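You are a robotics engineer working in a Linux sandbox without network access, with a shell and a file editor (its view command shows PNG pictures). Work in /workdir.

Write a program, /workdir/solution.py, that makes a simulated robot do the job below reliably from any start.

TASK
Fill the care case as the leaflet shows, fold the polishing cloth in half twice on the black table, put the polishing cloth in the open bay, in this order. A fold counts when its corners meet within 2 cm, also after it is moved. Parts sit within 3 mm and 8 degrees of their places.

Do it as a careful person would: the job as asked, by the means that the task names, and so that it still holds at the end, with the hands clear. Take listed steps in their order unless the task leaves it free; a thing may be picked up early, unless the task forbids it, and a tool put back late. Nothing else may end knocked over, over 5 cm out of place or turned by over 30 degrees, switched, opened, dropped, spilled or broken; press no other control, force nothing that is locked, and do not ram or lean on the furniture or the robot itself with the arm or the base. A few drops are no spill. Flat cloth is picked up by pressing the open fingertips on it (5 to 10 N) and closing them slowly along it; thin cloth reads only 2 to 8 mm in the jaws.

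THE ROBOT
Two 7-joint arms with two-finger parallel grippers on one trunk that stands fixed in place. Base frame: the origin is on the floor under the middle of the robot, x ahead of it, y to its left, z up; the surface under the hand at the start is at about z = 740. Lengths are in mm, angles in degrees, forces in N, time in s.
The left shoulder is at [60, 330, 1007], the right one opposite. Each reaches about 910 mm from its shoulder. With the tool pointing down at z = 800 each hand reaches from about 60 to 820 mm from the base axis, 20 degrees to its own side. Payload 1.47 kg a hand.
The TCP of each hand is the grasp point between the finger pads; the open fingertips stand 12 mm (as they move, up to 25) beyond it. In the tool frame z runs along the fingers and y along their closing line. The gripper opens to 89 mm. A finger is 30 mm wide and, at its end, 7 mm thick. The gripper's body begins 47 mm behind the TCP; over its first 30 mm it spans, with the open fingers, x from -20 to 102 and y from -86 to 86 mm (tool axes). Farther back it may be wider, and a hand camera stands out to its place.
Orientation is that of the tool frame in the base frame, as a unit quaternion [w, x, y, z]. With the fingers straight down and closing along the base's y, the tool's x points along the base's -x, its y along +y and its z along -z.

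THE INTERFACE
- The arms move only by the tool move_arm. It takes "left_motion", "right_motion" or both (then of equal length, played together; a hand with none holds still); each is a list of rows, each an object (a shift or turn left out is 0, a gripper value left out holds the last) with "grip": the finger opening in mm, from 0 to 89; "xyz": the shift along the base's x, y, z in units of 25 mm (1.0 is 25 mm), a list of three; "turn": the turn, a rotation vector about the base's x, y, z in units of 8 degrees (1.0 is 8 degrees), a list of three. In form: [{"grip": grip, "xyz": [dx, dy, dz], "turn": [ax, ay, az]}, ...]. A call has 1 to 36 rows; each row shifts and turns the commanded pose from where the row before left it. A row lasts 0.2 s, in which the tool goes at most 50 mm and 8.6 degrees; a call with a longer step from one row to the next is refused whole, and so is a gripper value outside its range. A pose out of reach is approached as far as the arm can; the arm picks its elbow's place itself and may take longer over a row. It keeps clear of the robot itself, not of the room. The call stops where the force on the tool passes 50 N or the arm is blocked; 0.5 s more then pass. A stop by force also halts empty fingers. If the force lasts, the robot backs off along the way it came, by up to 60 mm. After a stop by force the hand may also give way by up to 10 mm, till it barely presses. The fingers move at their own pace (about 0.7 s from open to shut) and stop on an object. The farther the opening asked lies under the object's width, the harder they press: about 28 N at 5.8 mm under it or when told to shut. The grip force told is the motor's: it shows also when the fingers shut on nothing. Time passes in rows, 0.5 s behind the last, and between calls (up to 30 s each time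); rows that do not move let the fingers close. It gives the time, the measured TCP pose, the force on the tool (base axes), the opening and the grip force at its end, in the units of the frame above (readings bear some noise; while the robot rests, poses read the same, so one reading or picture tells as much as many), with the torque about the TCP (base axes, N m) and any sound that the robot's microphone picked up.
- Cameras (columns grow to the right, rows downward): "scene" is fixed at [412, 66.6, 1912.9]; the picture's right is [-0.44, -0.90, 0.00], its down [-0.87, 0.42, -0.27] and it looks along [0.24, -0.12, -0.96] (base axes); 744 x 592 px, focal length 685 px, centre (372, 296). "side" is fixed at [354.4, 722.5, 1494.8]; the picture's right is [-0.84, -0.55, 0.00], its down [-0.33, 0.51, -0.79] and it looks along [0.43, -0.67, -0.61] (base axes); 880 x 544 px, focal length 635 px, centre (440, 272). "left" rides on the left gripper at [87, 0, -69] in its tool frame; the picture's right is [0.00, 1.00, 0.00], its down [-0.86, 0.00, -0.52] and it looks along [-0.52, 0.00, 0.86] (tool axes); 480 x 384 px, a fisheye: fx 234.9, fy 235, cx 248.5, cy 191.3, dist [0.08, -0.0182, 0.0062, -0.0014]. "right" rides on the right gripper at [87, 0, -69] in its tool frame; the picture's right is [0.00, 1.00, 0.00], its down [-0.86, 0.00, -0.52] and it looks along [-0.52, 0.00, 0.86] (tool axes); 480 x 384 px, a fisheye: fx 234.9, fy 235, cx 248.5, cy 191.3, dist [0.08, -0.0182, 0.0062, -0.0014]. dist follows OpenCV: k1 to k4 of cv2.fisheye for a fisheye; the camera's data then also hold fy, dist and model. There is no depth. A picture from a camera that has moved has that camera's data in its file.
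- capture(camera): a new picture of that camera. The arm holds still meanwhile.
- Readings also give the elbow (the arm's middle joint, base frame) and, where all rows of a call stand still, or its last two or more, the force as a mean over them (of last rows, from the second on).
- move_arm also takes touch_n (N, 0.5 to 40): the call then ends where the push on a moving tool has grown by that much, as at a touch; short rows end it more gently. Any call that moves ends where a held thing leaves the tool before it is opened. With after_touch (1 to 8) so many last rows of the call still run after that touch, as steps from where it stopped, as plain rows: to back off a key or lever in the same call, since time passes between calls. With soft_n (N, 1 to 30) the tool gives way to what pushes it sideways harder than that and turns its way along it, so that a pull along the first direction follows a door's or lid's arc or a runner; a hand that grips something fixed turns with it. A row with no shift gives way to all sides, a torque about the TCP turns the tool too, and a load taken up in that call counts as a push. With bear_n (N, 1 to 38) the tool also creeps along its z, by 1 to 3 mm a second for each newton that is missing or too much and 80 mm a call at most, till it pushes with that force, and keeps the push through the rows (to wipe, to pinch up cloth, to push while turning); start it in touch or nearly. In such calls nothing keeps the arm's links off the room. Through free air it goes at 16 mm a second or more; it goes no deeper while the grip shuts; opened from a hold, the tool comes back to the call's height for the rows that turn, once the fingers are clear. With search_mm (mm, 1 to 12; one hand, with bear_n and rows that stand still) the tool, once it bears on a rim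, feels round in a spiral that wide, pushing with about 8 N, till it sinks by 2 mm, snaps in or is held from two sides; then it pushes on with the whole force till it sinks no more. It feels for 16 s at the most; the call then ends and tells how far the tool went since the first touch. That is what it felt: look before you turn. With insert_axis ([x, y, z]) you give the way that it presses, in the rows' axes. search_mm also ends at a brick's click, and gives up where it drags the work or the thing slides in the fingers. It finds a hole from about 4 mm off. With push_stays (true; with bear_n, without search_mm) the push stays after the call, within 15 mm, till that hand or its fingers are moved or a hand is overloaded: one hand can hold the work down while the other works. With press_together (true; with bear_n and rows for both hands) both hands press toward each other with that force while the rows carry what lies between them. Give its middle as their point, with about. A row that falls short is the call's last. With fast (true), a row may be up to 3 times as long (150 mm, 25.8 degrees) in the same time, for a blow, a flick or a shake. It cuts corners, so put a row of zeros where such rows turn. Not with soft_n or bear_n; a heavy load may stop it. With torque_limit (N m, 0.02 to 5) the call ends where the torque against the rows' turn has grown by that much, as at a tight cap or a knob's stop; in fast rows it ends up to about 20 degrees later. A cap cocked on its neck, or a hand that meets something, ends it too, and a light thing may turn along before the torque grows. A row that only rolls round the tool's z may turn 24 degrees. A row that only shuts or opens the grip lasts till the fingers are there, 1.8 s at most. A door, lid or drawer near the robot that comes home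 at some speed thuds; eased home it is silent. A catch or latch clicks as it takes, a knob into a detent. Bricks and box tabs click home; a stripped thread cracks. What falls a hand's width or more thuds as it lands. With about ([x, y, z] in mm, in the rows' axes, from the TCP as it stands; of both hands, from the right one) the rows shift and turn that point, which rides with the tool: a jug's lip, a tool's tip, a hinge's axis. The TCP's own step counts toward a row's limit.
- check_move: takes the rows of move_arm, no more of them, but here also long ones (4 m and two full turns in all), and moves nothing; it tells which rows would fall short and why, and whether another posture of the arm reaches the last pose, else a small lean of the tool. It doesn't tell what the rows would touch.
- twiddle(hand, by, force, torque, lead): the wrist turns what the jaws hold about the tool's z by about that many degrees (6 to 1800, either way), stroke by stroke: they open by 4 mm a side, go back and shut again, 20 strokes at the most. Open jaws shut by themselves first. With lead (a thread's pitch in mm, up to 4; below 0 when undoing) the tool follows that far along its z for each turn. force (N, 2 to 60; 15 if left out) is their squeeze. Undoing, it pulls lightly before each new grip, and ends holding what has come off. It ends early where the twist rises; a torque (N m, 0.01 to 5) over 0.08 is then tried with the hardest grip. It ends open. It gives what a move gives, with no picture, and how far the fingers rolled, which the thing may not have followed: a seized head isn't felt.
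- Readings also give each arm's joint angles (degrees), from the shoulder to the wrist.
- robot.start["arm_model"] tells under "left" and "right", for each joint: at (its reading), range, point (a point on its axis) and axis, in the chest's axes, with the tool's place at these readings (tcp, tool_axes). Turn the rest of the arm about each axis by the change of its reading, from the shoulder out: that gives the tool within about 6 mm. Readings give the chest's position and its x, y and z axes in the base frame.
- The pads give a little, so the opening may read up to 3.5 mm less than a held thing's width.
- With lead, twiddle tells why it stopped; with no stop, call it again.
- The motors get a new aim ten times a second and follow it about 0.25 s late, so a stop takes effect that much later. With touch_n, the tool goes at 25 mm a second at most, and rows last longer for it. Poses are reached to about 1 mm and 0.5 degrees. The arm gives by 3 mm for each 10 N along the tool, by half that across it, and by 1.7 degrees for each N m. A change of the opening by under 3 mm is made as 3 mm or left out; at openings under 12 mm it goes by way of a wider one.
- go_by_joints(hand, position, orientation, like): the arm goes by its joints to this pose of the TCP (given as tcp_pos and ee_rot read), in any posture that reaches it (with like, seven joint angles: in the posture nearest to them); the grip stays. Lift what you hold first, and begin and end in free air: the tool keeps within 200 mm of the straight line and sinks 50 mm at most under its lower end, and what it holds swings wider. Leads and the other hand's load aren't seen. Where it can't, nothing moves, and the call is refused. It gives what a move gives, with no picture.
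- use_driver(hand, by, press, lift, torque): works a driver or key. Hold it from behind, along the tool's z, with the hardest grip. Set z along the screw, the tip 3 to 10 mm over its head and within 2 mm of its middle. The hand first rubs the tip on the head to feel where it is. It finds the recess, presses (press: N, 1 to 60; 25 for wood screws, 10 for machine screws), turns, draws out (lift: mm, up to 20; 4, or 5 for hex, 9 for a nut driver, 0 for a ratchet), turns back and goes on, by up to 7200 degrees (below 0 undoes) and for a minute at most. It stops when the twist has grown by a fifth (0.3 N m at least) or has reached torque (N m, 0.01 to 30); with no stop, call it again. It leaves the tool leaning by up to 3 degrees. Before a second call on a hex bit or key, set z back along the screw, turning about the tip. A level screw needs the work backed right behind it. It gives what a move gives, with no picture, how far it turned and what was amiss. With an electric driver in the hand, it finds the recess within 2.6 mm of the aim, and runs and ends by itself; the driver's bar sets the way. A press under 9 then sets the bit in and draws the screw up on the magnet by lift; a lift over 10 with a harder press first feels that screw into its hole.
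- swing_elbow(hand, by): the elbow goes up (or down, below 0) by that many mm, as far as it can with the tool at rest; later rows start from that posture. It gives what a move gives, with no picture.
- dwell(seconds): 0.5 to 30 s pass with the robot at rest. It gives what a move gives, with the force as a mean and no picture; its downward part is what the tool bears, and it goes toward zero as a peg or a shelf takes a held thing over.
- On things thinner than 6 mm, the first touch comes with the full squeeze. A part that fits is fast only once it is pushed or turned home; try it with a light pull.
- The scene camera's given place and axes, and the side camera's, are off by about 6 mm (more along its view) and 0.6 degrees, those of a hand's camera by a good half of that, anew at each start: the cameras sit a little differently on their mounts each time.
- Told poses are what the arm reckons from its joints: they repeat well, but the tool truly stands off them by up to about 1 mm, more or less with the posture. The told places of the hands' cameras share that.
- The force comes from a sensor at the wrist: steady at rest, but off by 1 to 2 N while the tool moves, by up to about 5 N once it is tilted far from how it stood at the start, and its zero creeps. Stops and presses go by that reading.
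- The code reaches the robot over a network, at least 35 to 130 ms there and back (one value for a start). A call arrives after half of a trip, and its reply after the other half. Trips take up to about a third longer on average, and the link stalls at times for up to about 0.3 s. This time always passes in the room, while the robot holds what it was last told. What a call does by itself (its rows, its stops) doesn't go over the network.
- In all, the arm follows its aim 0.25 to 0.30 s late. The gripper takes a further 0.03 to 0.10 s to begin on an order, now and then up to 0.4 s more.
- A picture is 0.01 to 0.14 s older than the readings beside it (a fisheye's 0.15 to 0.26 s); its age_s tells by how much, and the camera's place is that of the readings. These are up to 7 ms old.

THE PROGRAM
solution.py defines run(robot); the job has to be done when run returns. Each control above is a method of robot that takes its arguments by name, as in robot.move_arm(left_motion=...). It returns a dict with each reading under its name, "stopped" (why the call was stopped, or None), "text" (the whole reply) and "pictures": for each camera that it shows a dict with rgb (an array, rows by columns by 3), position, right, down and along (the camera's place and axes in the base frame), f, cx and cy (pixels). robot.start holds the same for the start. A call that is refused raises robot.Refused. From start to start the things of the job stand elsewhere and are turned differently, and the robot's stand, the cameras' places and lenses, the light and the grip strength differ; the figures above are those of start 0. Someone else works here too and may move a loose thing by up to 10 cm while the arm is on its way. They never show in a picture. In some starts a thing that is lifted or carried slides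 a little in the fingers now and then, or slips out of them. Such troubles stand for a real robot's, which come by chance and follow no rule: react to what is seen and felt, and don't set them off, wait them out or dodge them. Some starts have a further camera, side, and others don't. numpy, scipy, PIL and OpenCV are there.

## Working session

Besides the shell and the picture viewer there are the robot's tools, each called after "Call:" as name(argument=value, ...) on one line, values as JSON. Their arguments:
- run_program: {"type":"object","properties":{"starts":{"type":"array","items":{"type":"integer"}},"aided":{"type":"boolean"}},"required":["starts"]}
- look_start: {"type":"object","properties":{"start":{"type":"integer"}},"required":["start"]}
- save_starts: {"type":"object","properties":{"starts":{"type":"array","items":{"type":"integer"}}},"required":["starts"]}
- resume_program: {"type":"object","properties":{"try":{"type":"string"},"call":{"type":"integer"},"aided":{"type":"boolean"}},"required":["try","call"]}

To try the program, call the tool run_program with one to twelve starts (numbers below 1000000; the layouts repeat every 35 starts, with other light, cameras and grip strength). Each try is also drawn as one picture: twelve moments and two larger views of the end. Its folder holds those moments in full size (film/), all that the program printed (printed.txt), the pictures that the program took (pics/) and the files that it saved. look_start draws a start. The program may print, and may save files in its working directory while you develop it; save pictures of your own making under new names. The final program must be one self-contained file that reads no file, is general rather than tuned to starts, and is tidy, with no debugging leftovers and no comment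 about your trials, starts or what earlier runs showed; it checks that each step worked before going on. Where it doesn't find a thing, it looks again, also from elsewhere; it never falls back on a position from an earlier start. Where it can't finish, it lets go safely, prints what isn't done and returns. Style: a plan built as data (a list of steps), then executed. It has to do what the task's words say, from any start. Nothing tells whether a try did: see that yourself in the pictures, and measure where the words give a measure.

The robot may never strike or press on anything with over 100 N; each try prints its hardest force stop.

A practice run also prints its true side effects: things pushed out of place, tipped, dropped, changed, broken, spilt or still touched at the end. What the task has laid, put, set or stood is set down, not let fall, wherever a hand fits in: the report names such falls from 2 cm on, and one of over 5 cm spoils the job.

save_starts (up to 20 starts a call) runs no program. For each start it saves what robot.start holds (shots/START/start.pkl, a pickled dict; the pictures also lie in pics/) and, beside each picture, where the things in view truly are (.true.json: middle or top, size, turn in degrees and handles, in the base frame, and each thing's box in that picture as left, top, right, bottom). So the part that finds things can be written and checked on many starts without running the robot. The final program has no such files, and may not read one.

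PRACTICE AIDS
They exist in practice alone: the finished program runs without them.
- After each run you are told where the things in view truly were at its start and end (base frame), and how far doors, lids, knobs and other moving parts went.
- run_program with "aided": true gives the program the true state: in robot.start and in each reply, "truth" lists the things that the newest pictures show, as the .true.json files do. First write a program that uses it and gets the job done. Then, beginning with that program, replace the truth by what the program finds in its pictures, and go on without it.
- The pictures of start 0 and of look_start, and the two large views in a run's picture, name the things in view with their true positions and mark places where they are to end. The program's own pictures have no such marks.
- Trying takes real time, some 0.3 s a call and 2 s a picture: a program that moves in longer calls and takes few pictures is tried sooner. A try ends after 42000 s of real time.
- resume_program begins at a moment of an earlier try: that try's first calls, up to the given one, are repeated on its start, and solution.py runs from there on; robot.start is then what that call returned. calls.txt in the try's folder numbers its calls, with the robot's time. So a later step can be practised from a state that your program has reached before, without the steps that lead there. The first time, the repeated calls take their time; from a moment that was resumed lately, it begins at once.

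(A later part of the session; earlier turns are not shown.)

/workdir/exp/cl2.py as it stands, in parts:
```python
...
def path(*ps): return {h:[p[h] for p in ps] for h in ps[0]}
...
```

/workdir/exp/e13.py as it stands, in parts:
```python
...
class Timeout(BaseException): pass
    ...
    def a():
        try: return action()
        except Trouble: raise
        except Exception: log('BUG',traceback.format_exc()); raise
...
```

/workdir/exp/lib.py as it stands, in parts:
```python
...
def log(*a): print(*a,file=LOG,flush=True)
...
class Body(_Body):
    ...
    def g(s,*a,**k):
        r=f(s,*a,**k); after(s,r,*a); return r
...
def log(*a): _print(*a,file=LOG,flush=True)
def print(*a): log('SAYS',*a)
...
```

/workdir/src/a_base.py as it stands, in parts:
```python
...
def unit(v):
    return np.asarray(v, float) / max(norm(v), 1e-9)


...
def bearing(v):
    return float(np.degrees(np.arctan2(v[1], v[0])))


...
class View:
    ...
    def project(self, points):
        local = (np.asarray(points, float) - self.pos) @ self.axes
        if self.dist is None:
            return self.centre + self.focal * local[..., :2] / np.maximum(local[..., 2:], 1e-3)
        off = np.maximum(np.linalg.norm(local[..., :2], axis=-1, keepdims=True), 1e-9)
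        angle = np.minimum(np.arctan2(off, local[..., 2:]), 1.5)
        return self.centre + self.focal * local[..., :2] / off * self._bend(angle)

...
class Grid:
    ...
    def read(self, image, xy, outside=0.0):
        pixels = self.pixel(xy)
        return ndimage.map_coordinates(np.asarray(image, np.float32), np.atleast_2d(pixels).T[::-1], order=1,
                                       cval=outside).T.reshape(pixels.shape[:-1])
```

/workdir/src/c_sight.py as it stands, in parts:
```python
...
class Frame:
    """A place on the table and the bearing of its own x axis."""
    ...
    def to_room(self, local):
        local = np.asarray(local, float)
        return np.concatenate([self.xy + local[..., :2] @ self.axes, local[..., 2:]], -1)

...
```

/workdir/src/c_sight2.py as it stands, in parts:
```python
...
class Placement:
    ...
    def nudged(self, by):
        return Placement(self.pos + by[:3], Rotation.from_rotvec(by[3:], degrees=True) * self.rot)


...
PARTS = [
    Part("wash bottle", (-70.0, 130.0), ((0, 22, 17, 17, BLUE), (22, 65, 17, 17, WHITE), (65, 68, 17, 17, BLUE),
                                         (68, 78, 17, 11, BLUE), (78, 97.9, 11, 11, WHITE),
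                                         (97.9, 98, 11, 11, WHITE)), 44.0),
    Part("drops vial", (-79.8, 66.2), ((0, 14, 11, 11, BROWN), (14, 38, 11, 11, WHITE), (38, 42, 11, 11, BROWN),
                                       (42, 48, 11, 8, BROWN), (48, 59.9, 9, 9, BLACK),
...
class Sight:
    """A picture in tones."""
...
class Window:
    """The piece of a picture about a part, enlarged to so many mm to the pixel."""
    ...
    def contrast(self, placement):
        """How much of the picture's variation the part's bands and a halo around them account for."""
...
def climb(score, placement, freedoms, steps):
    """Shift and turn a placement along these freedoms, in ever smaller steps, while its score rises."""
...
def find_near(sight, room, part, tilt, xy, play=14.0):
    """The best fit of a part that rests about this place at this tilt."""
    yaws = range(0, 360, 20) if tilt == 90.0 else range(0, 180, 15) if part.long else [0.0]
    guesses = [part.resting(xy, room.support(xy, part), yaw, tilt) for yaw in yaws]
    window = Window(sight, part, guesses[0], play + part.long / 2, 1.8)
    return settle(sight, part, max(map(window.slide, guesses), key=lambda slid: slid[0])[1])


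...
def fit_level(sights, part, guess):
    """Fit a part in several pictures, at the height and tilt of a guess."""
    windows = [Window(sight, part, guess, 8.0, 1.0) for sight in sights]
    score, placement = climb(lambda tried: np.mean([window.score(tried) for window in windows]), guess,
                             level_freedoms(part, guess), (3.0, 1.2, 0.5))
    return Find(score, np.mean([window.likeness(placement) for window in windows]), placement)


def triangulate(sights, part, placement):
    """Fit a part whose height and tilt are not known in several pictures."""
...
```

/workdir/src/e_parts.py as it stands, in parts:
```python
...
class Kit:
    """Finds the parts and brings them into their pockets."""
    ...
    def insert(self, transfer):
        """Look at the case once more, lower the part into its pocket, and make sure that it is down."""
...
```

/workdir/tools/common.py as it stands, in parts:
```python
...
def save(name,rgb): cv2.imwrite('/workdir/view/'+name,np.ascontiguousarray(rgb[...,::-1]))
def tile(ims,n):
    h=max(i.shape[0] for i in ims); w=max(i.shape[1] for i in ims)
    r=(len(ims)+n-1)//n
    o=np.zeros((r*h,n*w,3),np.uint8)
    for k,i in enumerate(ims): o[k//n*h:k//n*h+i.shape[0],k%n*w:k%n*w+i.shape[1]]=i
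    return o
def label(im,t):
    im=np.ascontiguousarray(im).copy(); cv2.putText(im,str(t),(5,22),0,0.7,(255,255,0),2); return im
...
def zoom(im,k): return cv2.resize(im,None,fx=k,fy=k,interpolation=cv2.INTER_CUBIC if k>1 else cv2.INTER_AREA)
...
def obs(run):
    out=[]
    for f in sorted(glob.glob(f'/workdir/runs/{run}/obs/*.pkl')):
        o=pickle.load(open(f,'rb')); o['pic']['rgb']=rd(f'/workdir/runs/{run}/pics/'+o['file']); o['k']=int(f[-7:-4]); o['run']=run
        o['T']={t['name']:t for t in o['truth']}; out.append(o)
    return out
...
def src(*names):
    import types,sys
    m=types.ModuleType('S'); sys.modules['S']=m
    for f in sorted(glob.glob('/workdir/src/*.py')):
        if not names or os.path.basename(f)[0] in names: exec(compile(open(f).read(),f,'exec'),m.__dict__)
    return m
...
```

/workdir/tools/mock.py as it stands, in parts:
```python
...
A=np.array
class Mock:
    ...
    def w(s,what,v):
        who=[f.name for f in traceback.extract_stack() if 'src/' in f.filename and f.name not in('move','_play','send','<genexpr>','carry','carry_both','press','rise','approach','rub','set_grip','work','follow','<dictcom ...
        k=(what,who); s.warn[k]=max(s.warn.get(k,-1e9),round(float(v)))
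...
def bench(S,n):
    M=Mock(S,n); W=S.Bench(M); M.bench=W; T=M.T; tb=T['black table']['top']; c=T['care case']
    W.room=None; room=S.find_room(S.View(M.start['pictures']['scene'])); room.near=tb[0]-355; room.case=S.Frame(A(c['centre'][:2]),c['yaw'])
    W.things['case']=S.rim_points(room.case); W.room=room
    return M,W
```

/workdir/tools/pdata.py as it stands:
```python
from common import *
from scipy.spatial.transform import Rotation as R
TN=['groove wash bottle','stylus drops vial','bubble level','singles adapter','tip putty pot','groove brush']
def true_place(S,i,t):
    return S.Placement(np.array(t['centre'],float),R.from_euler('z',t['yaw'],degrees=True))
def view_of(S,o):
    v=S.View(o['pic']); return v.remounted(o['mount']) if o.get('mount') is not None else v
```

```bash
cd /workdir; cat > tools/t_ins.py <<'E'
import re,glob,sys
rows=[]
for f in sorted(glob.glob('/workdir/runs/02[345]_*/log.txt')):
    L=open(f).read().split('\n'); cur=None
    for l in L:
        if l.startswith('  pic') and l.endswith('insert'): cur=dict(run=f.split('/')[-2],sinks=0,press=[],says='')
        elif cur is not None:
            m=re.match(r'  \[\S+ \S+\] (\w+) r \[([-\d.,]+)\] y(\S+) l(\d+) F(\S+) g(\S+) J\[([-\d,]+)\]',l)
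            if m:
                if m[1]=='lower': cur.update(lean=int(m[4]),J=eval(m[7]))
                if m[1]=='sink' : cur['sinks']+=1
                if m[1]=='pressed_home' and 'stopped' in l: cur['press'].append(round(eval(m[2])[2]))
            if l.startswith('SAYS'): cur['says']=l[5:70]
            if l.startswith('DID'): cur['name']=l.split()[4]; rows.append(cur); cur=None
print(len(rows))
import collections
st=collections.defaultdict(lambda:[0,0,0])
for r in rows:
    k=(r['name'],r.get('lean',-1)//8*8); st[k][0]+=1; st[k][1]+=r['sinks']>1; st[k][2]+=bool(r['says'])
    if r['sinks']>3 or r['says'] or abs(r.get('J',[0]*7)[2])>60: print(r)
for k in sorted(st): print(k,st[k])
E
python tools/t_ins.py
```

```text
220
{'run': '023_start18', 'sinks': 1, 'press': [807], 'says': '', 'lean': 16, 'J': (-142, -53, 140, 81, 54, 52, -69), 'name': 'level'}
{'run': '023_start18', 'sinks': 2, 'press': [], 'says': '', 'lean': 8, 'J': (-146, -65, 128, 62, 51, 66, -18), 'name': 'adapter'}
{'run': '023_start21', 'sinks': 2, 'press': [], 'says': '', 'lean': 24, 'J': (-79, 61, 73, 110, -44, 51, -58), 'name': 'adapter'}
{'run': '023_start21', 'sinks': 0, 'press': [816], 'says': '', 'lean': 36, 'J': (-156, -44, 128, 109, 88, 59, -115), 'name': 'pot'}
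{'run': '023_start21', 'sinks': 0, 'press': [812, 810], 'says': '', 'lean': 0, 'J': (-154, -48, 125, 97, 45, 60, -98), 'name': 'brush'}
{'run': '023_start27', 'sinks': 0, 'press': [808], 'says': '', 'lean': 30, 'J': (-33, 70, 63, 79, -32, 58, -74), 'name': 'level'}
{'run': '023_start3', 'sinks': 0, 'press': [836], 'says': '', 'lean': 16, 'J': (-53, 35, 74, 136, -32, 36, -58), 'name': 'vial'}
{'run': '023_start3', 'sinks': 0, 'press': [808], 'says': '', 'lean': 24, 'J': (-39, 56, 67, 115, -41, 42, -56), 'name': 'level'}
{'run': '023_start3', 'sinks': 18, 'press': [], 'says': '', 'lean': 8, 'J': (-8, 38, 39, 102, -27, 44, -15), 'name': 'adapter'}
{'run': '023_start3', 'sinks': 0, 'press': [814], 'says': '', 'lean': 8, 'J': (-108, -47, 122, 106, 46, 48, 12), 'name': 'pot'}
{'run': '023_start3', 'sinks': 0, 'press': [812, 812], 'says': '', 'lean': 8, 'J': (-83, -60, 100, 121, 70, 60, -15), 'name': 'brush'}
{'run': '023_start54', 'sinks': 4, 'press': [], 'says': '', 'lean': 0, 'J': (-141, -48, 124, 98, 46, 60, 58), 'name': 'brush'}
{'run': '023_start57', 'sinks': 0, 'press': [832], 'says': '', 'lean': 0, 'J': (-78, 26, 65, 130, -36, 44, 19), 'name': 'vial'}
{'run': '023_start57', 'sinks': 0, 'press': [], 'says': '', 'lean': 16, 'J': (-105, 19, 112, 156, -52, 45, 132), 'name': 'adapter'}
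{'run': '023_start57', 'sinks': 0, 'press': [814], 'says': '', 'lean': 8, 'J': (-92, 53, 90, 146, -63, 53, -23), 'name': 'pot'}
{'run': '023_start57', 'sinks': 0, 'press': [810, 810], 'says': '', 'lean': 0, 'J': (-74, 13, 68, 141, -20, 36, 76), 'name': 'brush'}
{'run': '023_start9', 'sinks': 0, 'press': [837], 'says': '', 'lean': 30, 'J': (-50, 71, 74, 100, -42, 61, -75), 'name': 'vial'}
{'run': '023_start9', 'sinks': 0, 'press': [808], 'says': '', 'lean': 16, 'J': (-23, 70, 66, 74, -47, 68, -70), 'name': 'level'}
{'run': '024_start143', 'sinks': 0, 'press': [835], 'says': '', 'lean': 16, 'J': (-54, 36, 75, 136, -34, 37, -58), 'name': 'vial'}
{'run': '024_start143', 'sinks': 0, 'press': [808], 'says': '', 'lean': 24, 'J': (-39, 57, 68, 114, -42, 43, -56), 'name': 'level'}
{'run': '024_start143', 'sinks': 0, 'press': [814], 'says': '', 'lean': 8, 'J': (-125, -37, 138, 104, 42, 49, -82), 'name': 'pot'}
{'run': '024_start145', 'sinks': 0, 'press': [813], 'says': '', 'lean': 0, 'J': (-104, -16, 109, 140, 26, 37, -18), 'name': 'pot'}
{'run': '024_start145', 'sinks': 9, 'press': [829, 816], 'says': '', 'lean': 0, 'J': (-117, -33, 111, 126, 42, 49, 10), 'name': 'brush'}
{'run': '024_start145', 'sinks': 0, 'press': [814, 811], 'says': '', 'lean': 0, 'J': (-125, -26, 121, 127, 34, 44, 16), 'name': 'brush'}
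{'run': '024_start149', 'sinks': 2, 'press': [837], 'says': '', 'lean': 30, 'J': (-48, 62, 69, 101, -32, 57, -80), 'name': 'vial'}
{'run': '024_start149', 'sinks': 15, 'press': [815], 'says': '', 'lean': 30, 'J': (-18, 53, 43, 92, -53, 24, 17), 'name': 'adapter'}
{'run': '024_start150', 'sinks': 3, 'press': [815], 'says': '', 'lean': 30, 'J': (-40, 63, 66, 101, -48, 37, -32), 'name': 'adapter'}
{'run': '024_start158', 'sinks': 0, 'press': [807], 'says': '', 'lean': 16, 'J': (-137, -58, 130, 81, 64, 58, -74), 'name': 'level'}
{'run': '024_start158', 'sinks': 0, 'press': [], 'says': '', 'lean': 8, 'J': (-142, -70, 119, 62, 61, 68, -21), 'name': 'adapter'}
{'run': '024_start158', 'sinks': 2, 'press': [812], 'says': '', 'lean': 0, 'J': (-142, -67, 116, 68, 58, 76, -26), 'name': 'pot'}
{'run': '024_start158', 'sinks': 0, 'press': [810, 810], 'says': '', 'lean': 0, 'J': (-126, -69, 107, 81, 66, 78, 33), 'name': 'brush'}
{'run': '024_start164', 'sinks': 0, 'press': [], 'says': '', 'lean': 24, 'J': (-79, 34, 82, 147, -26, 25, -58), 'name': 'bottle'}
{'run': '024_start164', 'sinks': 0, 'press': [834], 'says': '', 'lean': 8, 'J': (-82, 8, 88, 150, -21, 22, 20), 'name': 'vial'}
{'run': '024_start164', 'sinks': 0, 'press': [807], 'says': '', 'lean': 16, 'J': (-139, -24, 147, 120, 39, 49, -129), 'name': 'level'}
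{'run': '024_start164', 'sinks': 1, 'press': [814], 'says': '', 'lean': 24, 'J': (-131, -35, 132, 112, 64, 55, -116), 'name': 'adapter'}
{'run': '024_start164', 'sinks': 0, 'press': [816], 'says': '', 'lean': 36, 'J': (-97, -76, 103, 108, 47, 53, 64), 'name': 'pot'}
{'run': '024_start164', 'sinks': 0, 'press': [810, 810], 'says': '', 'lean': 0, 'J': (-108, -38, 112, 123, 46, 51, -29), 'name': 'brush'}
{'run': '024_start167', 'sinks': 0, 'press': [808], 'says': '', 'lean': 30, 'J': (-34, 69, 63, 80, -32, 57, -74), 'name': 'level'}
{'run': '024_start169', 'sinks': 0, 'press': [], 'says': '', 'lean': 0, 'J': (-140, -49, 113, 111, 54, 60, -38), 'name': 'adapter'}
{'run': '024_start169', 'sinks': 0, 'press': [812], 'says': '', 'lean': 0, 'J': (-126, -52, 101, 124, 62, 62, -46), 'name': 'pot'}
{'run': '024_start169', 'sinks': 1, 'press': [], 'says': '', 'lean': 0, 'J': (-117, -54, 101, 124, 64, 63, -38), 'name': 'brush'}
{'run': '025_start169', 'sinks': 0, 'press': [832], 'says': '', 'lean': 0, 'J': (-62, 35, 66, 124, -43, 49, 29), 'name': 'vial'}
{'run': '025_start169', 'sinks': 0, 'press': [812], 'says': '', 'lean': 0, 'J': (-83, 33, 66, 126, -43, 48, 25), 'name': 'pot'}
{'run': '025_start169', 'sinks': 1, 'press': [], 'says': '', 'lean': 0, 'J': (-132, -27, 123, 128, 34, 41, -20), 'name': 'brush'}
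{'run': '025_start170', 'sinks': 2, 'press': [], 'says': '', 'lean': 24, 'J': (-61, 47, 65, 117, -28, 41, -65), 'name': 'adapter'}
{'run': '025_start170', 'sinks': 0, 'press': [812], 'says': '', 'lean': 0, 'J': (-143, -37, 139, 104, 30, 50, -24), 'name': 'pot'}
{'run': '025_start170', 'sinks': 0, 'press': [817, 817], 'says': '', 'lean': 0, 'J': (-135, -26, 131, 122, 29, 44, -44), 'name': 'brush'}
{'run': '025_start170', 'sinks': 1, 'press': [], 'says': '', 'lean': 0, 'J': (-127, -34, 122, 122, 41, 46, 39), 'name': 'brush'}
{'run': '025_start172', 'sinks': 0, 'press': [816], 'says': '', 'lean': 24, 'J': (-123, -49, 122, 111, 76, 33, -48), 'name': 'pot'}
{'run': '025_start172', 'sinks': 0, 'press': [817, 810], 'says': '', 'lean': 1, 'J': (-134, -48, 120, 101, 48, 60, -79), 'name': 'brush'}
{'run': '025_start172', 'sinks': 1, 'press': [812, 816], 'says': '', 'lean': 0, 'J': (-129, -59, 111, 100, 61, 67, 5), 'name': 'brush'}
{'run': '025_start172', 'sinks': 9, 'press': [810, 810], 'says': '', 'lean': 1, 'J': (-129, -56, 111, 101, 58, 66, 6), 'name': 'brush'}
{'run': '025_start177', 'sinks': 0, 'press': [], 'says': '', 'lean': 36, 'J': (-88, 63, 70, 113, -37, 36, -57), 'name': 'bottle'}
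{'run': '025_start177', 'sinks': 0, 'press': [836], 'says': '', 'lean': 16, 'J': (-153, -43, 135, 103, 50, 36, -34), 'name': 'vial'}
{'run': '025_start177', 'sinks': 0, 'press': [808], 'says': '', 'lean': 16, 'J': (-146, -46, 132, 96, 24, 64, -56), 'name': 'level'}
{'run': '025_start177', 'sinks': 0, 'press': [], 'says': '', 'lean': 0, 'J': (-132, -33, 127, 117, 37, 48, -47), 'name': 'adapter'}
{'run': '025_start178', 'sinks': 0, 'press': [836], 'says': '', 'lean': 16, 'J': (-52, 33, 73, 136, -28, 35, -62), 'name': 'vial'}
{'run': '025_start178', 'sinks': 0, 'press': [808], 'says': '', 'lean': 24, 'J': (-38, 54, 66, 115, -37, 41, -59), 'name': 'level'}
{'run': '025_start178', 'sinks': 0, 'press': [814], 'says': '', 'lean': 8, 'J': (-106, -49, 119, 105, 49, 51, 10), 'name': 'pot'}
{'run': '025_start178', 'sinks': 0, 'press': [812, 812], 'says': '', 'lean': 8, 'J': (-83, -64, 97, 120, 73, 64, -17), 'name': 'brush'}
{'run': '025_start181', 'sinks': 0, 'press': [812], 'says': '', 'lean': 1, 'J': (-144, -36, 116, 121, 45, 50, -27), 'name': 'pot'}
{'run': '025_start181', 'sinks': 0, 'press': [], 'says': '', 'lean': 24, 'J': (-174, -52, 134, 85, 50, 83, -159), 'name': 'brush'}
{'run': '025_start186', 'sinks': 21, 'press': [], 'says': 'seat the singles adapter: stopped in row 3 (right hand): the held', 'lean': 30, 'J': (-97, 66, 82, 132, -48, 51, -62), 'name': 'adapter'}
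{'run': '025_start195', 'sinks': 9, 'press': [817, 812], 'says': '', 'lean': 0, 'J': (-4, 36, -3, 94, 3, 50, 75), 'name': 'brush'}
('adapter', 0) [13, 2, 0]
('adapter', 8) [9, 4, 0]
('adapter', 16) [4, 0, 0]
('adapter', 24) [8, 6, 1]
('adapter', 32) [1, 1, 0]
('bottle', 0) [16, 0, 0]
('bottle', 8) [3, 0, 0]
('bottle', 16) [10, 2, 0]
('bottle', 24) [5, 0, 0]
('bottle', 32) [1, 0, 0]
('brush', 0) [39, 6, 0]
('brush', 8) [3, 0, 0]
('brush', 16) [3, 0, 0]
('brush', 24) [1, 0, 0]
('level', 16) [25, 2, 0]
('level', 24) [9, 1, 0]
('level', 32) [1, 0, 0]
('pot', 0) [21, 1, 0]
('pot', 8) [8, 1, 0]
('pot', 16) [1, 0, 0]
('pot', 24) [2, 0, 0]
('pot', 32) [2, 0, 0]
('vial', 0) [13, 1, 0]
('vial', 8) [3, 0, 0]
('vial', 16) [10, 0, 0]
('vial', 24) [9, 1, 0]
```

```bash
cd /workdir/tools; cat > t_186.py <<'E'
from common import *
from pdata import *
import sys
S=src(); O=obs('025_start186')
for o in O:
    if o['k']>=22 and o['k']<48: 
        T=o['T']; a=T['singles adapter']; print(o['k'],o['tag'],T['care case']['centre'],T['care case']['yaw'],a['centre'],a.get('tilt'))
ims=[label(zoom(o['pic']['rgb'][60:300,130:370],1.7),o['k']) for o in O if o['k'] in (34,36,37,39,40,42)]
save('a.png',tile(ims,3))
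E
python t_186.py; grep -n "def support" -A16 ../src/c_sight.py; grep -n "brush" ../runs/025_start170/log.txt | cut -c1-100; sed -n '/DID seat the putty pot/,/DID seat the groove/p' ../runs/025_start170/log.txt | sed 's/\[\[.*//; s/stopped in row \([0-9]*\) (.* hand): the force on.*/TOUCH/' | cut -c1-130 | tail -32
```

```text
22 measure [546.0, -489.0, 760.0] 49.0 [337.0, 358.0, 759.0] 0
23 measure [546.0, -489.0, 760.0] 49.0 [337.0, 358.0, 759.0] 0
24 insert [546.0, -489.0, 760.0] 49.0 [337.0, 358.0, 759.0] 0
25 check_case [546.0, -489.0, 760.0] 49.0 [337.0, 358.0, 759.0] 0
26 measure [546.0, -489.0, 760.0] 49.0 [337.0, 358.0, 759.0] 0
27 measure [546.0, -489.0, 760.0] 49.0 [337.0, 358.0, 759.0] 0
28 measure [546.0, -489.0, 760.0] 49.0 [337.0, 358.0, 759.0] 0
29 measure [546.0, -489.0, 760.0] 49.0 [337.0, 358.0, 759.0] 0
30 insert [546.0, -489.0, 760.0] 49.0 [337.0, 358.0, 759.0] 0
31 check_case [546.0, -489.0, 760.0] 49.0 [337.0, 358.0, 759.0] 0
32 measure [546.0, -489.0, 760.0] 49.0 [337.0, 358.0, 759.0] 0
33 measure [546.0, -489.0, 760.0] 49.0 [337.0, 358.0, 759.0] 0
34 insert [546.0, -489.0, 760.0] 49.0 [496.0, -346.0, 816.0] 0
35 views_of_table [546.0, -489.0, 760.0] 49.0 [492.0, -354.0, 777.0] 45
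36 measure [546.0, -489.0, 760.0] 49.0 [492.0, -354.0, 777.0] 45
37 measure [546.0, -489.0, 760.0] 49.0 [492.0, -354.0, 777.0] 45
38 views_of_table [546.0, -490.0, 760.0] 49.0 [492.0, -355.0, 777.0] 35
39 measure [546.0, -490.0, 760.0] 49.0 [492.0, -355.0, 777.0] 35
40 measure [546.0, -490.0, 760.0] 49.0 [492.0, -355.0, 777.0] 35
41 views_of_table [546.0, -490.0, 760.0] 49.0 [492.0, -355.0, 777.0] 35
42 measure [546.0, -490.0, 760.0] 49.0 [492.0, -355.0, 777.0] 35
43 measure [546.0, -490.0, 760.0] 49.0 [492.0, -355.0, 777.0] 35
44 views_of_table [546.0, -490.0, 760.0] 49.0 [492.0, -355.0, 777.0] 35
45 measure [546.0, -490.0, 760.0] 49.0 [492.0, -355.0, 777.0] 35
46 measure [546.0, -490.0, 760.0] 49.0 [492.0, -355.0, 777.0] 35
47 views_of_table [546.0, -488.0, 760.0] 49.0 [492.0, -353.0, 777.0] 34
65:    def support(self, xy, part):
66-        """The height of what a part at this place rests on."""
67-        local = self.case.to_local(xy)
68-        if self.case.outside(xy, CASE_HALF) > 0.0:
69-            return TABLE_Z
70-        return FLOOR_Z if local[1] < DIVIDER_Y or norm(local - part.pocket) < 4.0 else INSERT_Z
71-
72-
73-def tinted(view):
74-    """The picture in multiples of the table's colour, which takes out the light and the camera's cast."""
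75-    colours = view.sample(at(Grid([620.0, 0.0], np.array([300.0, 640.0]), 8.0).xy, TABLE_Z)).reshape(-1, 3)
76-    dull = (colours[:, 1] > 20) & (colours[:, 1] < 110) & (colours[:, 0] < 1.3 * colours[:, 1])
77-    table = np.median(colours[dull], 0) if dull.sum() > 50 else [54.0, 49.0, 42.0]
78-    return (view.rgb / table).astype(np.float32)
79-
80-
81-def colour_masks(colours):
199:DID seat the groove brush t382 r1146
216:DID seat the groove brush t412 r1233
238:DID seat the groove brush t445 r1328
DID seat the putty pot t341 r1022
  [345.4 r1034] fly r [459.9,149.4,834.3] y-62 l0 F[-0.1,0.1,0.4] g88.7 J[-95,-50,130,84,40,66,91]  
  pic 34 right measure
  [348.9 r1044] fly r [459.9,148.9,833.9] y18 l0 F[-0.2,0.1,0.4] g88.7 J[-102,-44,143,85,28,60,16]  
  pic 35 right measure
  [351.1 r1050] fly r [462.8,150.2,813.9] y18 l0 F[-0.1,0.0,0.4] g49.7 J[-104,-46,145,85,28,58,16]  
  [352.1 r1053] trim r [462.3,149.1,815.1] y18 l0 F[-0.1,-0.1,0.3] g49.7 J[-104,-45,145,85,29,58,16]  
  [353.2 r1055] trim r [463.1,148.6,815.2] y18 l0 F[-0.2,-0.1,0.2] g49.7 J[-104,-45,145,85,29,58,16]  
  [354.8 r1058] take r [463.1,148.7,790.2] y18 l0 F[0.0,0.0,0.5] g49.7 J[-104,-48,146,86,30,56,15]  
  [356.5 r1064] take r [463.1,148.6,791.0] y18 l0 F[-0.1,-0.1,0.4] g25.9 J[-104,-48,146,86,30,56,15]  
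  [357.9 r1069] carry r [463.4,148.7,815.3] y18 l0 F[-0.2,0.1,-0.2] g25.9 J[-104,-46,144,85,30,59,15]  
  [362.4 r1087] carry r [549.3,-347.5,850.2] y21 l0 F[0.0,0.0,0.0] g25.9 J[-130,-21,125,121,22,48,-39]  
  pic 36 right insert
  [363.7 r1092] lower r [549.0,-347.4,832.3] y21 l1 F[0.0,0.0,0.0] g25.9 J[-131,-23,127,122,25,46,-41]  
  [364.7 r1094] trim r [549.7,-346.7,833.6] y21 l0 F[-0.1,-0.1,-0.1] g25.9 J[-132,-23,127,122,26,47,-41]  
  [365.7 r1097] trim r [549.5,-346.7,832.3] y21 l0 F[-0.2,0.0,-0.1] g25.9 J[-132,-23,127,122,26,47,-42]  
  [367.3 r1103] lower r [549.1,-346.2,807.4] y21 l0 F[-0.1,-0.1,0.1] g25.9 J[-135,-26,131,122,29,44,-44]  
  [368.3 r1106] release r [549.1,-346.1,807.5] y21 l0 F[-0.1,-0.2,0.5] g31.1 J[-135,-26,131,122,29,44,-44]  
  [369.5 r1110] release r [549.6,-347.0,840.0] y21 l0 F[-0.2,-0.1,0.1] g31.1 J[-131,-22,127,121,25,48,-41]  
  [371.8 r1115] fly r [471.1,-317.4,916.4] y2 l15 F[0.1,-0.2,0.6] g88.7 J[-130,24,132,147,-30,38,21]  
  pic 37 right check_case
  [374.6 r1124] fly r [525.2,-356.4,836.1] y21 l0 F[-0.1,0.1,0.4] g0.0 J[-123,-22,118,127,27,46,-44]  
  [376.4 r1130] pressed_home r [525.2,-356.3,817.3] y21 l0 F[-0.8,-0.3,1.7] g0.0 J[-125,-24,120,127,31,45,-46] TOUCH
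  [377.4 r1133] pressed_home r [524.8,-356.1,840.5] y21 l0 F[-0.2,0.1,0.2] g0.0 J[-122,-22,116,126,27,47,-44]  
  [379.1 r1138] fly r [573.7,-337.1,836.7] y21 l0 F[-0.2,-0.1,0.3] g0.0 J[-129,-31,123,115,33,52,-45]  
  [381.0 r1144] pressed_home r [574.3,-338.8,816.7] y21 l0 F[-0.2,0.0,0.3] g0.0 J[-131,-33,125,115,36,50,-47] TOUCH
  [382.0 r1146] pressed_home r [573.1,-337.0,840.8] y21 l0 F[0.1,-0.2,0.4] g0.0 J[-128,-31,122,115,33,53,-45]  
DID seat the groove brush t382 r1146
```

```bash
cd /workdir/tools; cat > t_186.py <<'E'
from mock import *
from pdata import *
import sys,time
S=src(); O={o['k']:o for o in obs('025_start186')}
M,W=bench(S,11); K=S.Kit(W); part=S.PARTS[3]
ims=[]
for a,b in ((36,37),(39,40),(42,43),(45,46),(48,49),(51,52),(54,55)):
    T=O[a]['T']; t=T['singles adapter']; W.room.case=S.Frame(A(T['care case']['centre'][:2]),T['care case']['yaw'])
    sights=[S.Sight(view_of(S,O[k])) for k in (a,b)]; xy=A(t['centre'][:2]); t0=time.time()
    guesses=[S.find_near(s,W.room,part,tilt,xy,30.).placement for s in sights for tilt in S.TILTS]
    best=max((S.fit_level(sights,part,g) for g in guesses),key=lambda f:f.score)
    fr=[S.triangulate(sights,part,g) for g in guesses[:3]]
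    d=lambda f:f"{f.score:.0f}/{f.likeness:.2f} {np.round(f.placement.pos-t['centre']).astype(int)} t{f.placement.tilt:.0f} b{S.bearing(f.placement.up):.0f}"
    print(a,t.get('tilt'),'level',d(best),'| free',*map(d,fr),f'{time.time()-t0:.1f}')
    f=max(fr,key=lambda f:f.score)
    for s in sights:
        u=s.view.project(t['centre']).astype(int); im=zoom(s.view.rgb[max(u[1]-45,0):u[1]+45,u[0]-45:u[0]+45],2.4).copy()
        for h in s.view.project(f.placement.to_room(part.hulls)): cv2.polylines(im,[cv2.convexHull(((h-[u[0]-45,max(u[1]-45,0)])*2.4).astype(np.int32))],True,(0,255,255),1)
        ims.append(im)
print(t)
save('a.png',tile(ims,6))
E
python t_186.py; python - <<'E'
import sys; sys.path.insert(0,'/workdir/tools')
from common import *
O=obs('025_start170'); 
for o in O[36:44]+O[-1:]: print(o['k'],o['tag'],o['T']['groove brush']['centre'],o['T']['groove brush'].get('tilt'),o['T']['groove brush']['yaw'])
O=obs('025_start174'); print(O[-1]['T']['groove wash bottle'])
E
```

```text
36 45 level 2079/0.64 [ -3   7 -10] t90 b-178 | free 1805/0.65 [1 1 0] t46 b-129 1755/0.64 [ 3  7 -6] t72 b7 1675/0.63 [  0   7 -12] t159 b89 0.5
39 35 level 1779/0.59 [ -1   8 -10] t90 b63 | free 1518/0.57 [-1  2 -1] t30 b-93 1530/0.58 [ 1  6 -5] t77 b36 1284/0.57 [ -5   8 -18] t160 b139 0.5
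42 35 level 2670/0.70 [  1   4 -10] t180 b-90 | free 2072/0.64 [4 4 9] t11 b-9 2258/0.70 [-2  2 -3] t88 b-146 2256/0.71 [  0   3 -10] t166 b94 0.5
45 35 level 1876/0.60 [  0  10 -10] t90 b59 | free 1461/0.55 [-1  2  0] t19 b-99 1529/0.58 [ 1  6 -5] t82 b36 1261/0.57 [ -2   8 -17] t158 b109 0.5
48 34 level 2285/0.65 [  0   2 -10] t180 b-90 | free 1774/0.59 [3 2 7] t9 b-1 1928/0.65 [ 0  4 -7] t90 b45 1973/0.66 [ -1   3 -10] t165 b131 0.4
51 33 level 1719/0.56 [ -2   5 -10] t180 b-90 | free 1371/0.56 [ 0  3 -2] t28 b-46 1392/0.55 [ 4  5 -5] t87 b1 1305/0.54 [ -2   6 -12] t156 b104 0.5
54 33 level 1823/0.59 [ -1   8 -10] t90 b45 | free 1582/0.58 [-4  4 -4] t38 b-106 1482/0.56 [ 2  5 -3] t78 b45 1576/0.59 [ -3   5 -13] t161 b122 0.3
{'name': 'singles adapter', 'centre': [492.0, -351.0, 777.0], 'size': [38.0, 38.0, 38.0], 'yaw': 171.0, 'tilt': 33, 'foot_top_z': [747.0, 807.0]}
37 check_case [548.0, -346.0, 774.0] 0 21.0
38 measure [549.0, -346.0, 770.0] 5 21.0
39 measure [549.0, -346.0, 770.0] 5 21.0
40 measure [441.0, -178.0, 759.0] 0 -68.0
41 measure [441.0, -178.0, 759.0] 0 -68.0
42 insert [550.0, -347.0, 819.0] 0 -159.0
43 check_case [549.0, -347.0, 770.0] 5 -159.0
44 overlook [549.0, -347.0, 770.0] 5 -159.0
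66 survey [549.0, -347.0, 770.0] 5 -159.0
{'name': 'groove wash bottle', 'centre': [899.0, 422.0, 757.0], 'size': [34.0, 34.0, 98.0], 'yaw': 80.0, 'tilt': 90, 'foot_top_z': [733.0, 780.0]}
```

View /workdir/view/a.png

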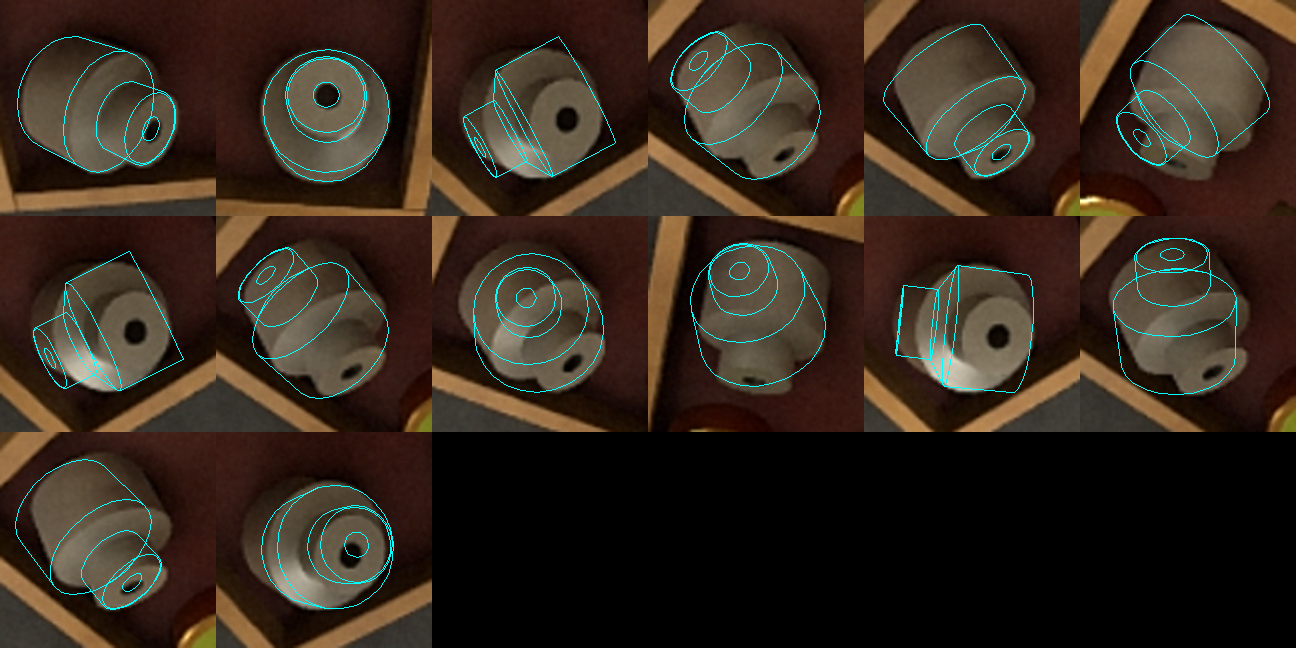

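```bash
cd /workdir; cp src/e_parts.py exp/old_parts7.py; cp src/c_sight2.py exp/old_sight7.py; cp src/f_cloth.py exp/old_cloth7.py; cat > tools/t_tri.py <<'E'
from mock import *
from pdata import *
import sys,time
S=src(); Rotation=S.Rotation
def tri(sights,part,placement):
    ray=np.append(S.unit(sights[0].view.pos-placement.pos),np.zeros(3))
    windows=[S.Window(s,part,S.replace(placement.nudged(20.*ray),rot=Rotation.from_euler('x',90,degrees=True)),45.,1.2) for s in sights]
    score=lambda t: np.mean([w.score(t) for w in windows])
    start=max((placement.nudged(r*ray) for r in range(-24,72,4)),key=score)
    start=S.climb(score,start,range(3),(3.,1.5))[1]
    turns=[Rotation.from_euler('xz',[t,y],degrees=True) for t in (20,45,70,95,130,160) for y in range(0,360,30)]
    cands=sorted([start]+[S.replace(start,rot=r) for r in turns],key=score,reverse=True)[:8]
    out=sorted((S.climb(score,c,range(6),(4.,2.,1.)) for c in cands),key=lambda r:-r[0])
    return out,windows
O={o['k']:o for o in obs('025_start186')}
M,W=bench(S,11); part=S.PARTS[3]; ims=[]
for a,b in ((36,37),(39,40),(42,43),(45,46),(48,49),(51,52),(54,55),(57,58),(60,61)):
    T=O[a]['T']; t=T['singles adapter']; W.room.case=S.Frame(A(T['care case']['centre'][:2]),T['care case']['yaw'])
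    sights=[S.Sight(view_of(S,O[k])) for k in (a,b)]; xy=A(t['centre'][:2]); t0=time.time()
    g=S.find_near(sights[0],W.room,part,0.,xy,30.).placement
    out,wins=tri(sights,part,g)
    d=lambda f:f"{f[0]:.0f}/{np.mean([w.contrast(f[1]) for w in wins])*1000:.0f} {np.round(f[1].pos-t['centre']).astype(int)} t{f[1].tilt:.0f} b{S.bearing(f[1].up):.0f}"
    print(a,t.get('tilt'),*map(d,out[:5]),f'{time.time()-t0:.1f}',sep=' | ')
    for s in sights:
        u=s.view.project(t['centre']).astype(int); im=zoom(s.view.rgb[max(u[1]-45,0):u[1]+45,u[0]-45:u[0]+45],2.).copy()
        for h in s.view.project(out[0][1].to_room(part.hulls)): cv2.polylines(im,[cv2.convexHull(((h-[u[0]-45,max(u[1]-45,0)])*2.).astype(np.int32))],True,(0,255,255),1)
        ims.append(im)
save('a.png',tile(ims,6))
E
cd tools; python t_tri.py
```

```text
36 | 45 | 1958/-78 [ 0  1 -1] t43 b-128 | 1955/-76 [ 0  1 -1] t44 b-130 | 1954/-77 [0 1 0] t43 b-130 | 1953/-77 [0 1 0] t43 b-128 | 1946/-73 [0 0 0] t45 b-131 | 0.4
39 | 35 | 1673/-131 [-1  2  0] t32 b-59 | 1633/-118 [-2  3 -3] t26 b-99 | 1632/-129 [-3  3 -3] t30 b-102 | 1629/-134 [-3  3 -3] t36 b-102 | 1606/-149 [-3  3 -3] t29 b-72 | 0.3
42 | 35 | 2421/-81 [-1  0 -2] t37 b-127 | 2405/-102 [-1  0 -2] t26 b-114 | 2404/-87 [ 0  1 -2] t29 b-124 | 2403/-91 [ 0  1 -1] t50 b-130 | 2339/-118 [ 0  1 -1] t20 b-97 | 0.4
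45 | 35 | 1638/-155 [-1  2 -1] t31 b-64 | 1636/-154 [-1  2 -1] t34 b-69 | 1634/-152 [-1  2 -1] t29 b-65 | 1617/-140 [-1  2 -1] t25 b-90 | 1610/-158 [-3  3 -2] t36 b-105 | 0.4
48 | 34 | 2082/-106 [-1  0 -2] t28 b-116 | 2070/-133 [-2  0 -2] t25 b-105 | 2052/-99 [0 0 0] t24 b-115 | 2045/-81 [ 0  0 -1] t38 b-129 | 1991/-129 [0 2 0] t45 b-120 | 0.4
51 | 33 | 1615/-142 [0 1 1] t35 b-62 | 1614/-143 [0 1 1] t33 b-63 | 1613/-154 [-1  1  1] t36 b-56 | 1596/-150 [-2  2 -1] t24 b-84 | 1593/-151 [-2  2 -1] t25 b-83 | 0.4
54 | 33 | 1691/-147 [0 2 0] t31 b-59 | 1670/-144 [0 2 0] t28 b-64 | 1640/-159 [-2  3 -3] t25 b-84 | 1638/-150 [-2  4 -3] t33 b-102 | 1636/-158 [-2  3 -3] t23 b-82 | 0.4
57 | 33 | 1759/-193 [0 1 0] t32 b-59 | 1742/-195 [ 0  2 -1] t35 b-62 | 1741/-194 [ 0  2 -1] t35 b-62 | 1712/-196 [-1  2 -1] t25 b-84 | 1710/-197 [-1  2 -1] t26 b-85 | 0.4
60 | 33 | 1718/-178 [ 0  2 -1] t31 b-60 | 1704/-181 [ 0  2 -1] t33 b-55 | 1686/-183 [-1  2  0] t23 b-81 | 1676/-180 [-1  2  0] t22 b-77 | 1673/-164 [ 0  2 -1] t26 b-81 | 0.4
```

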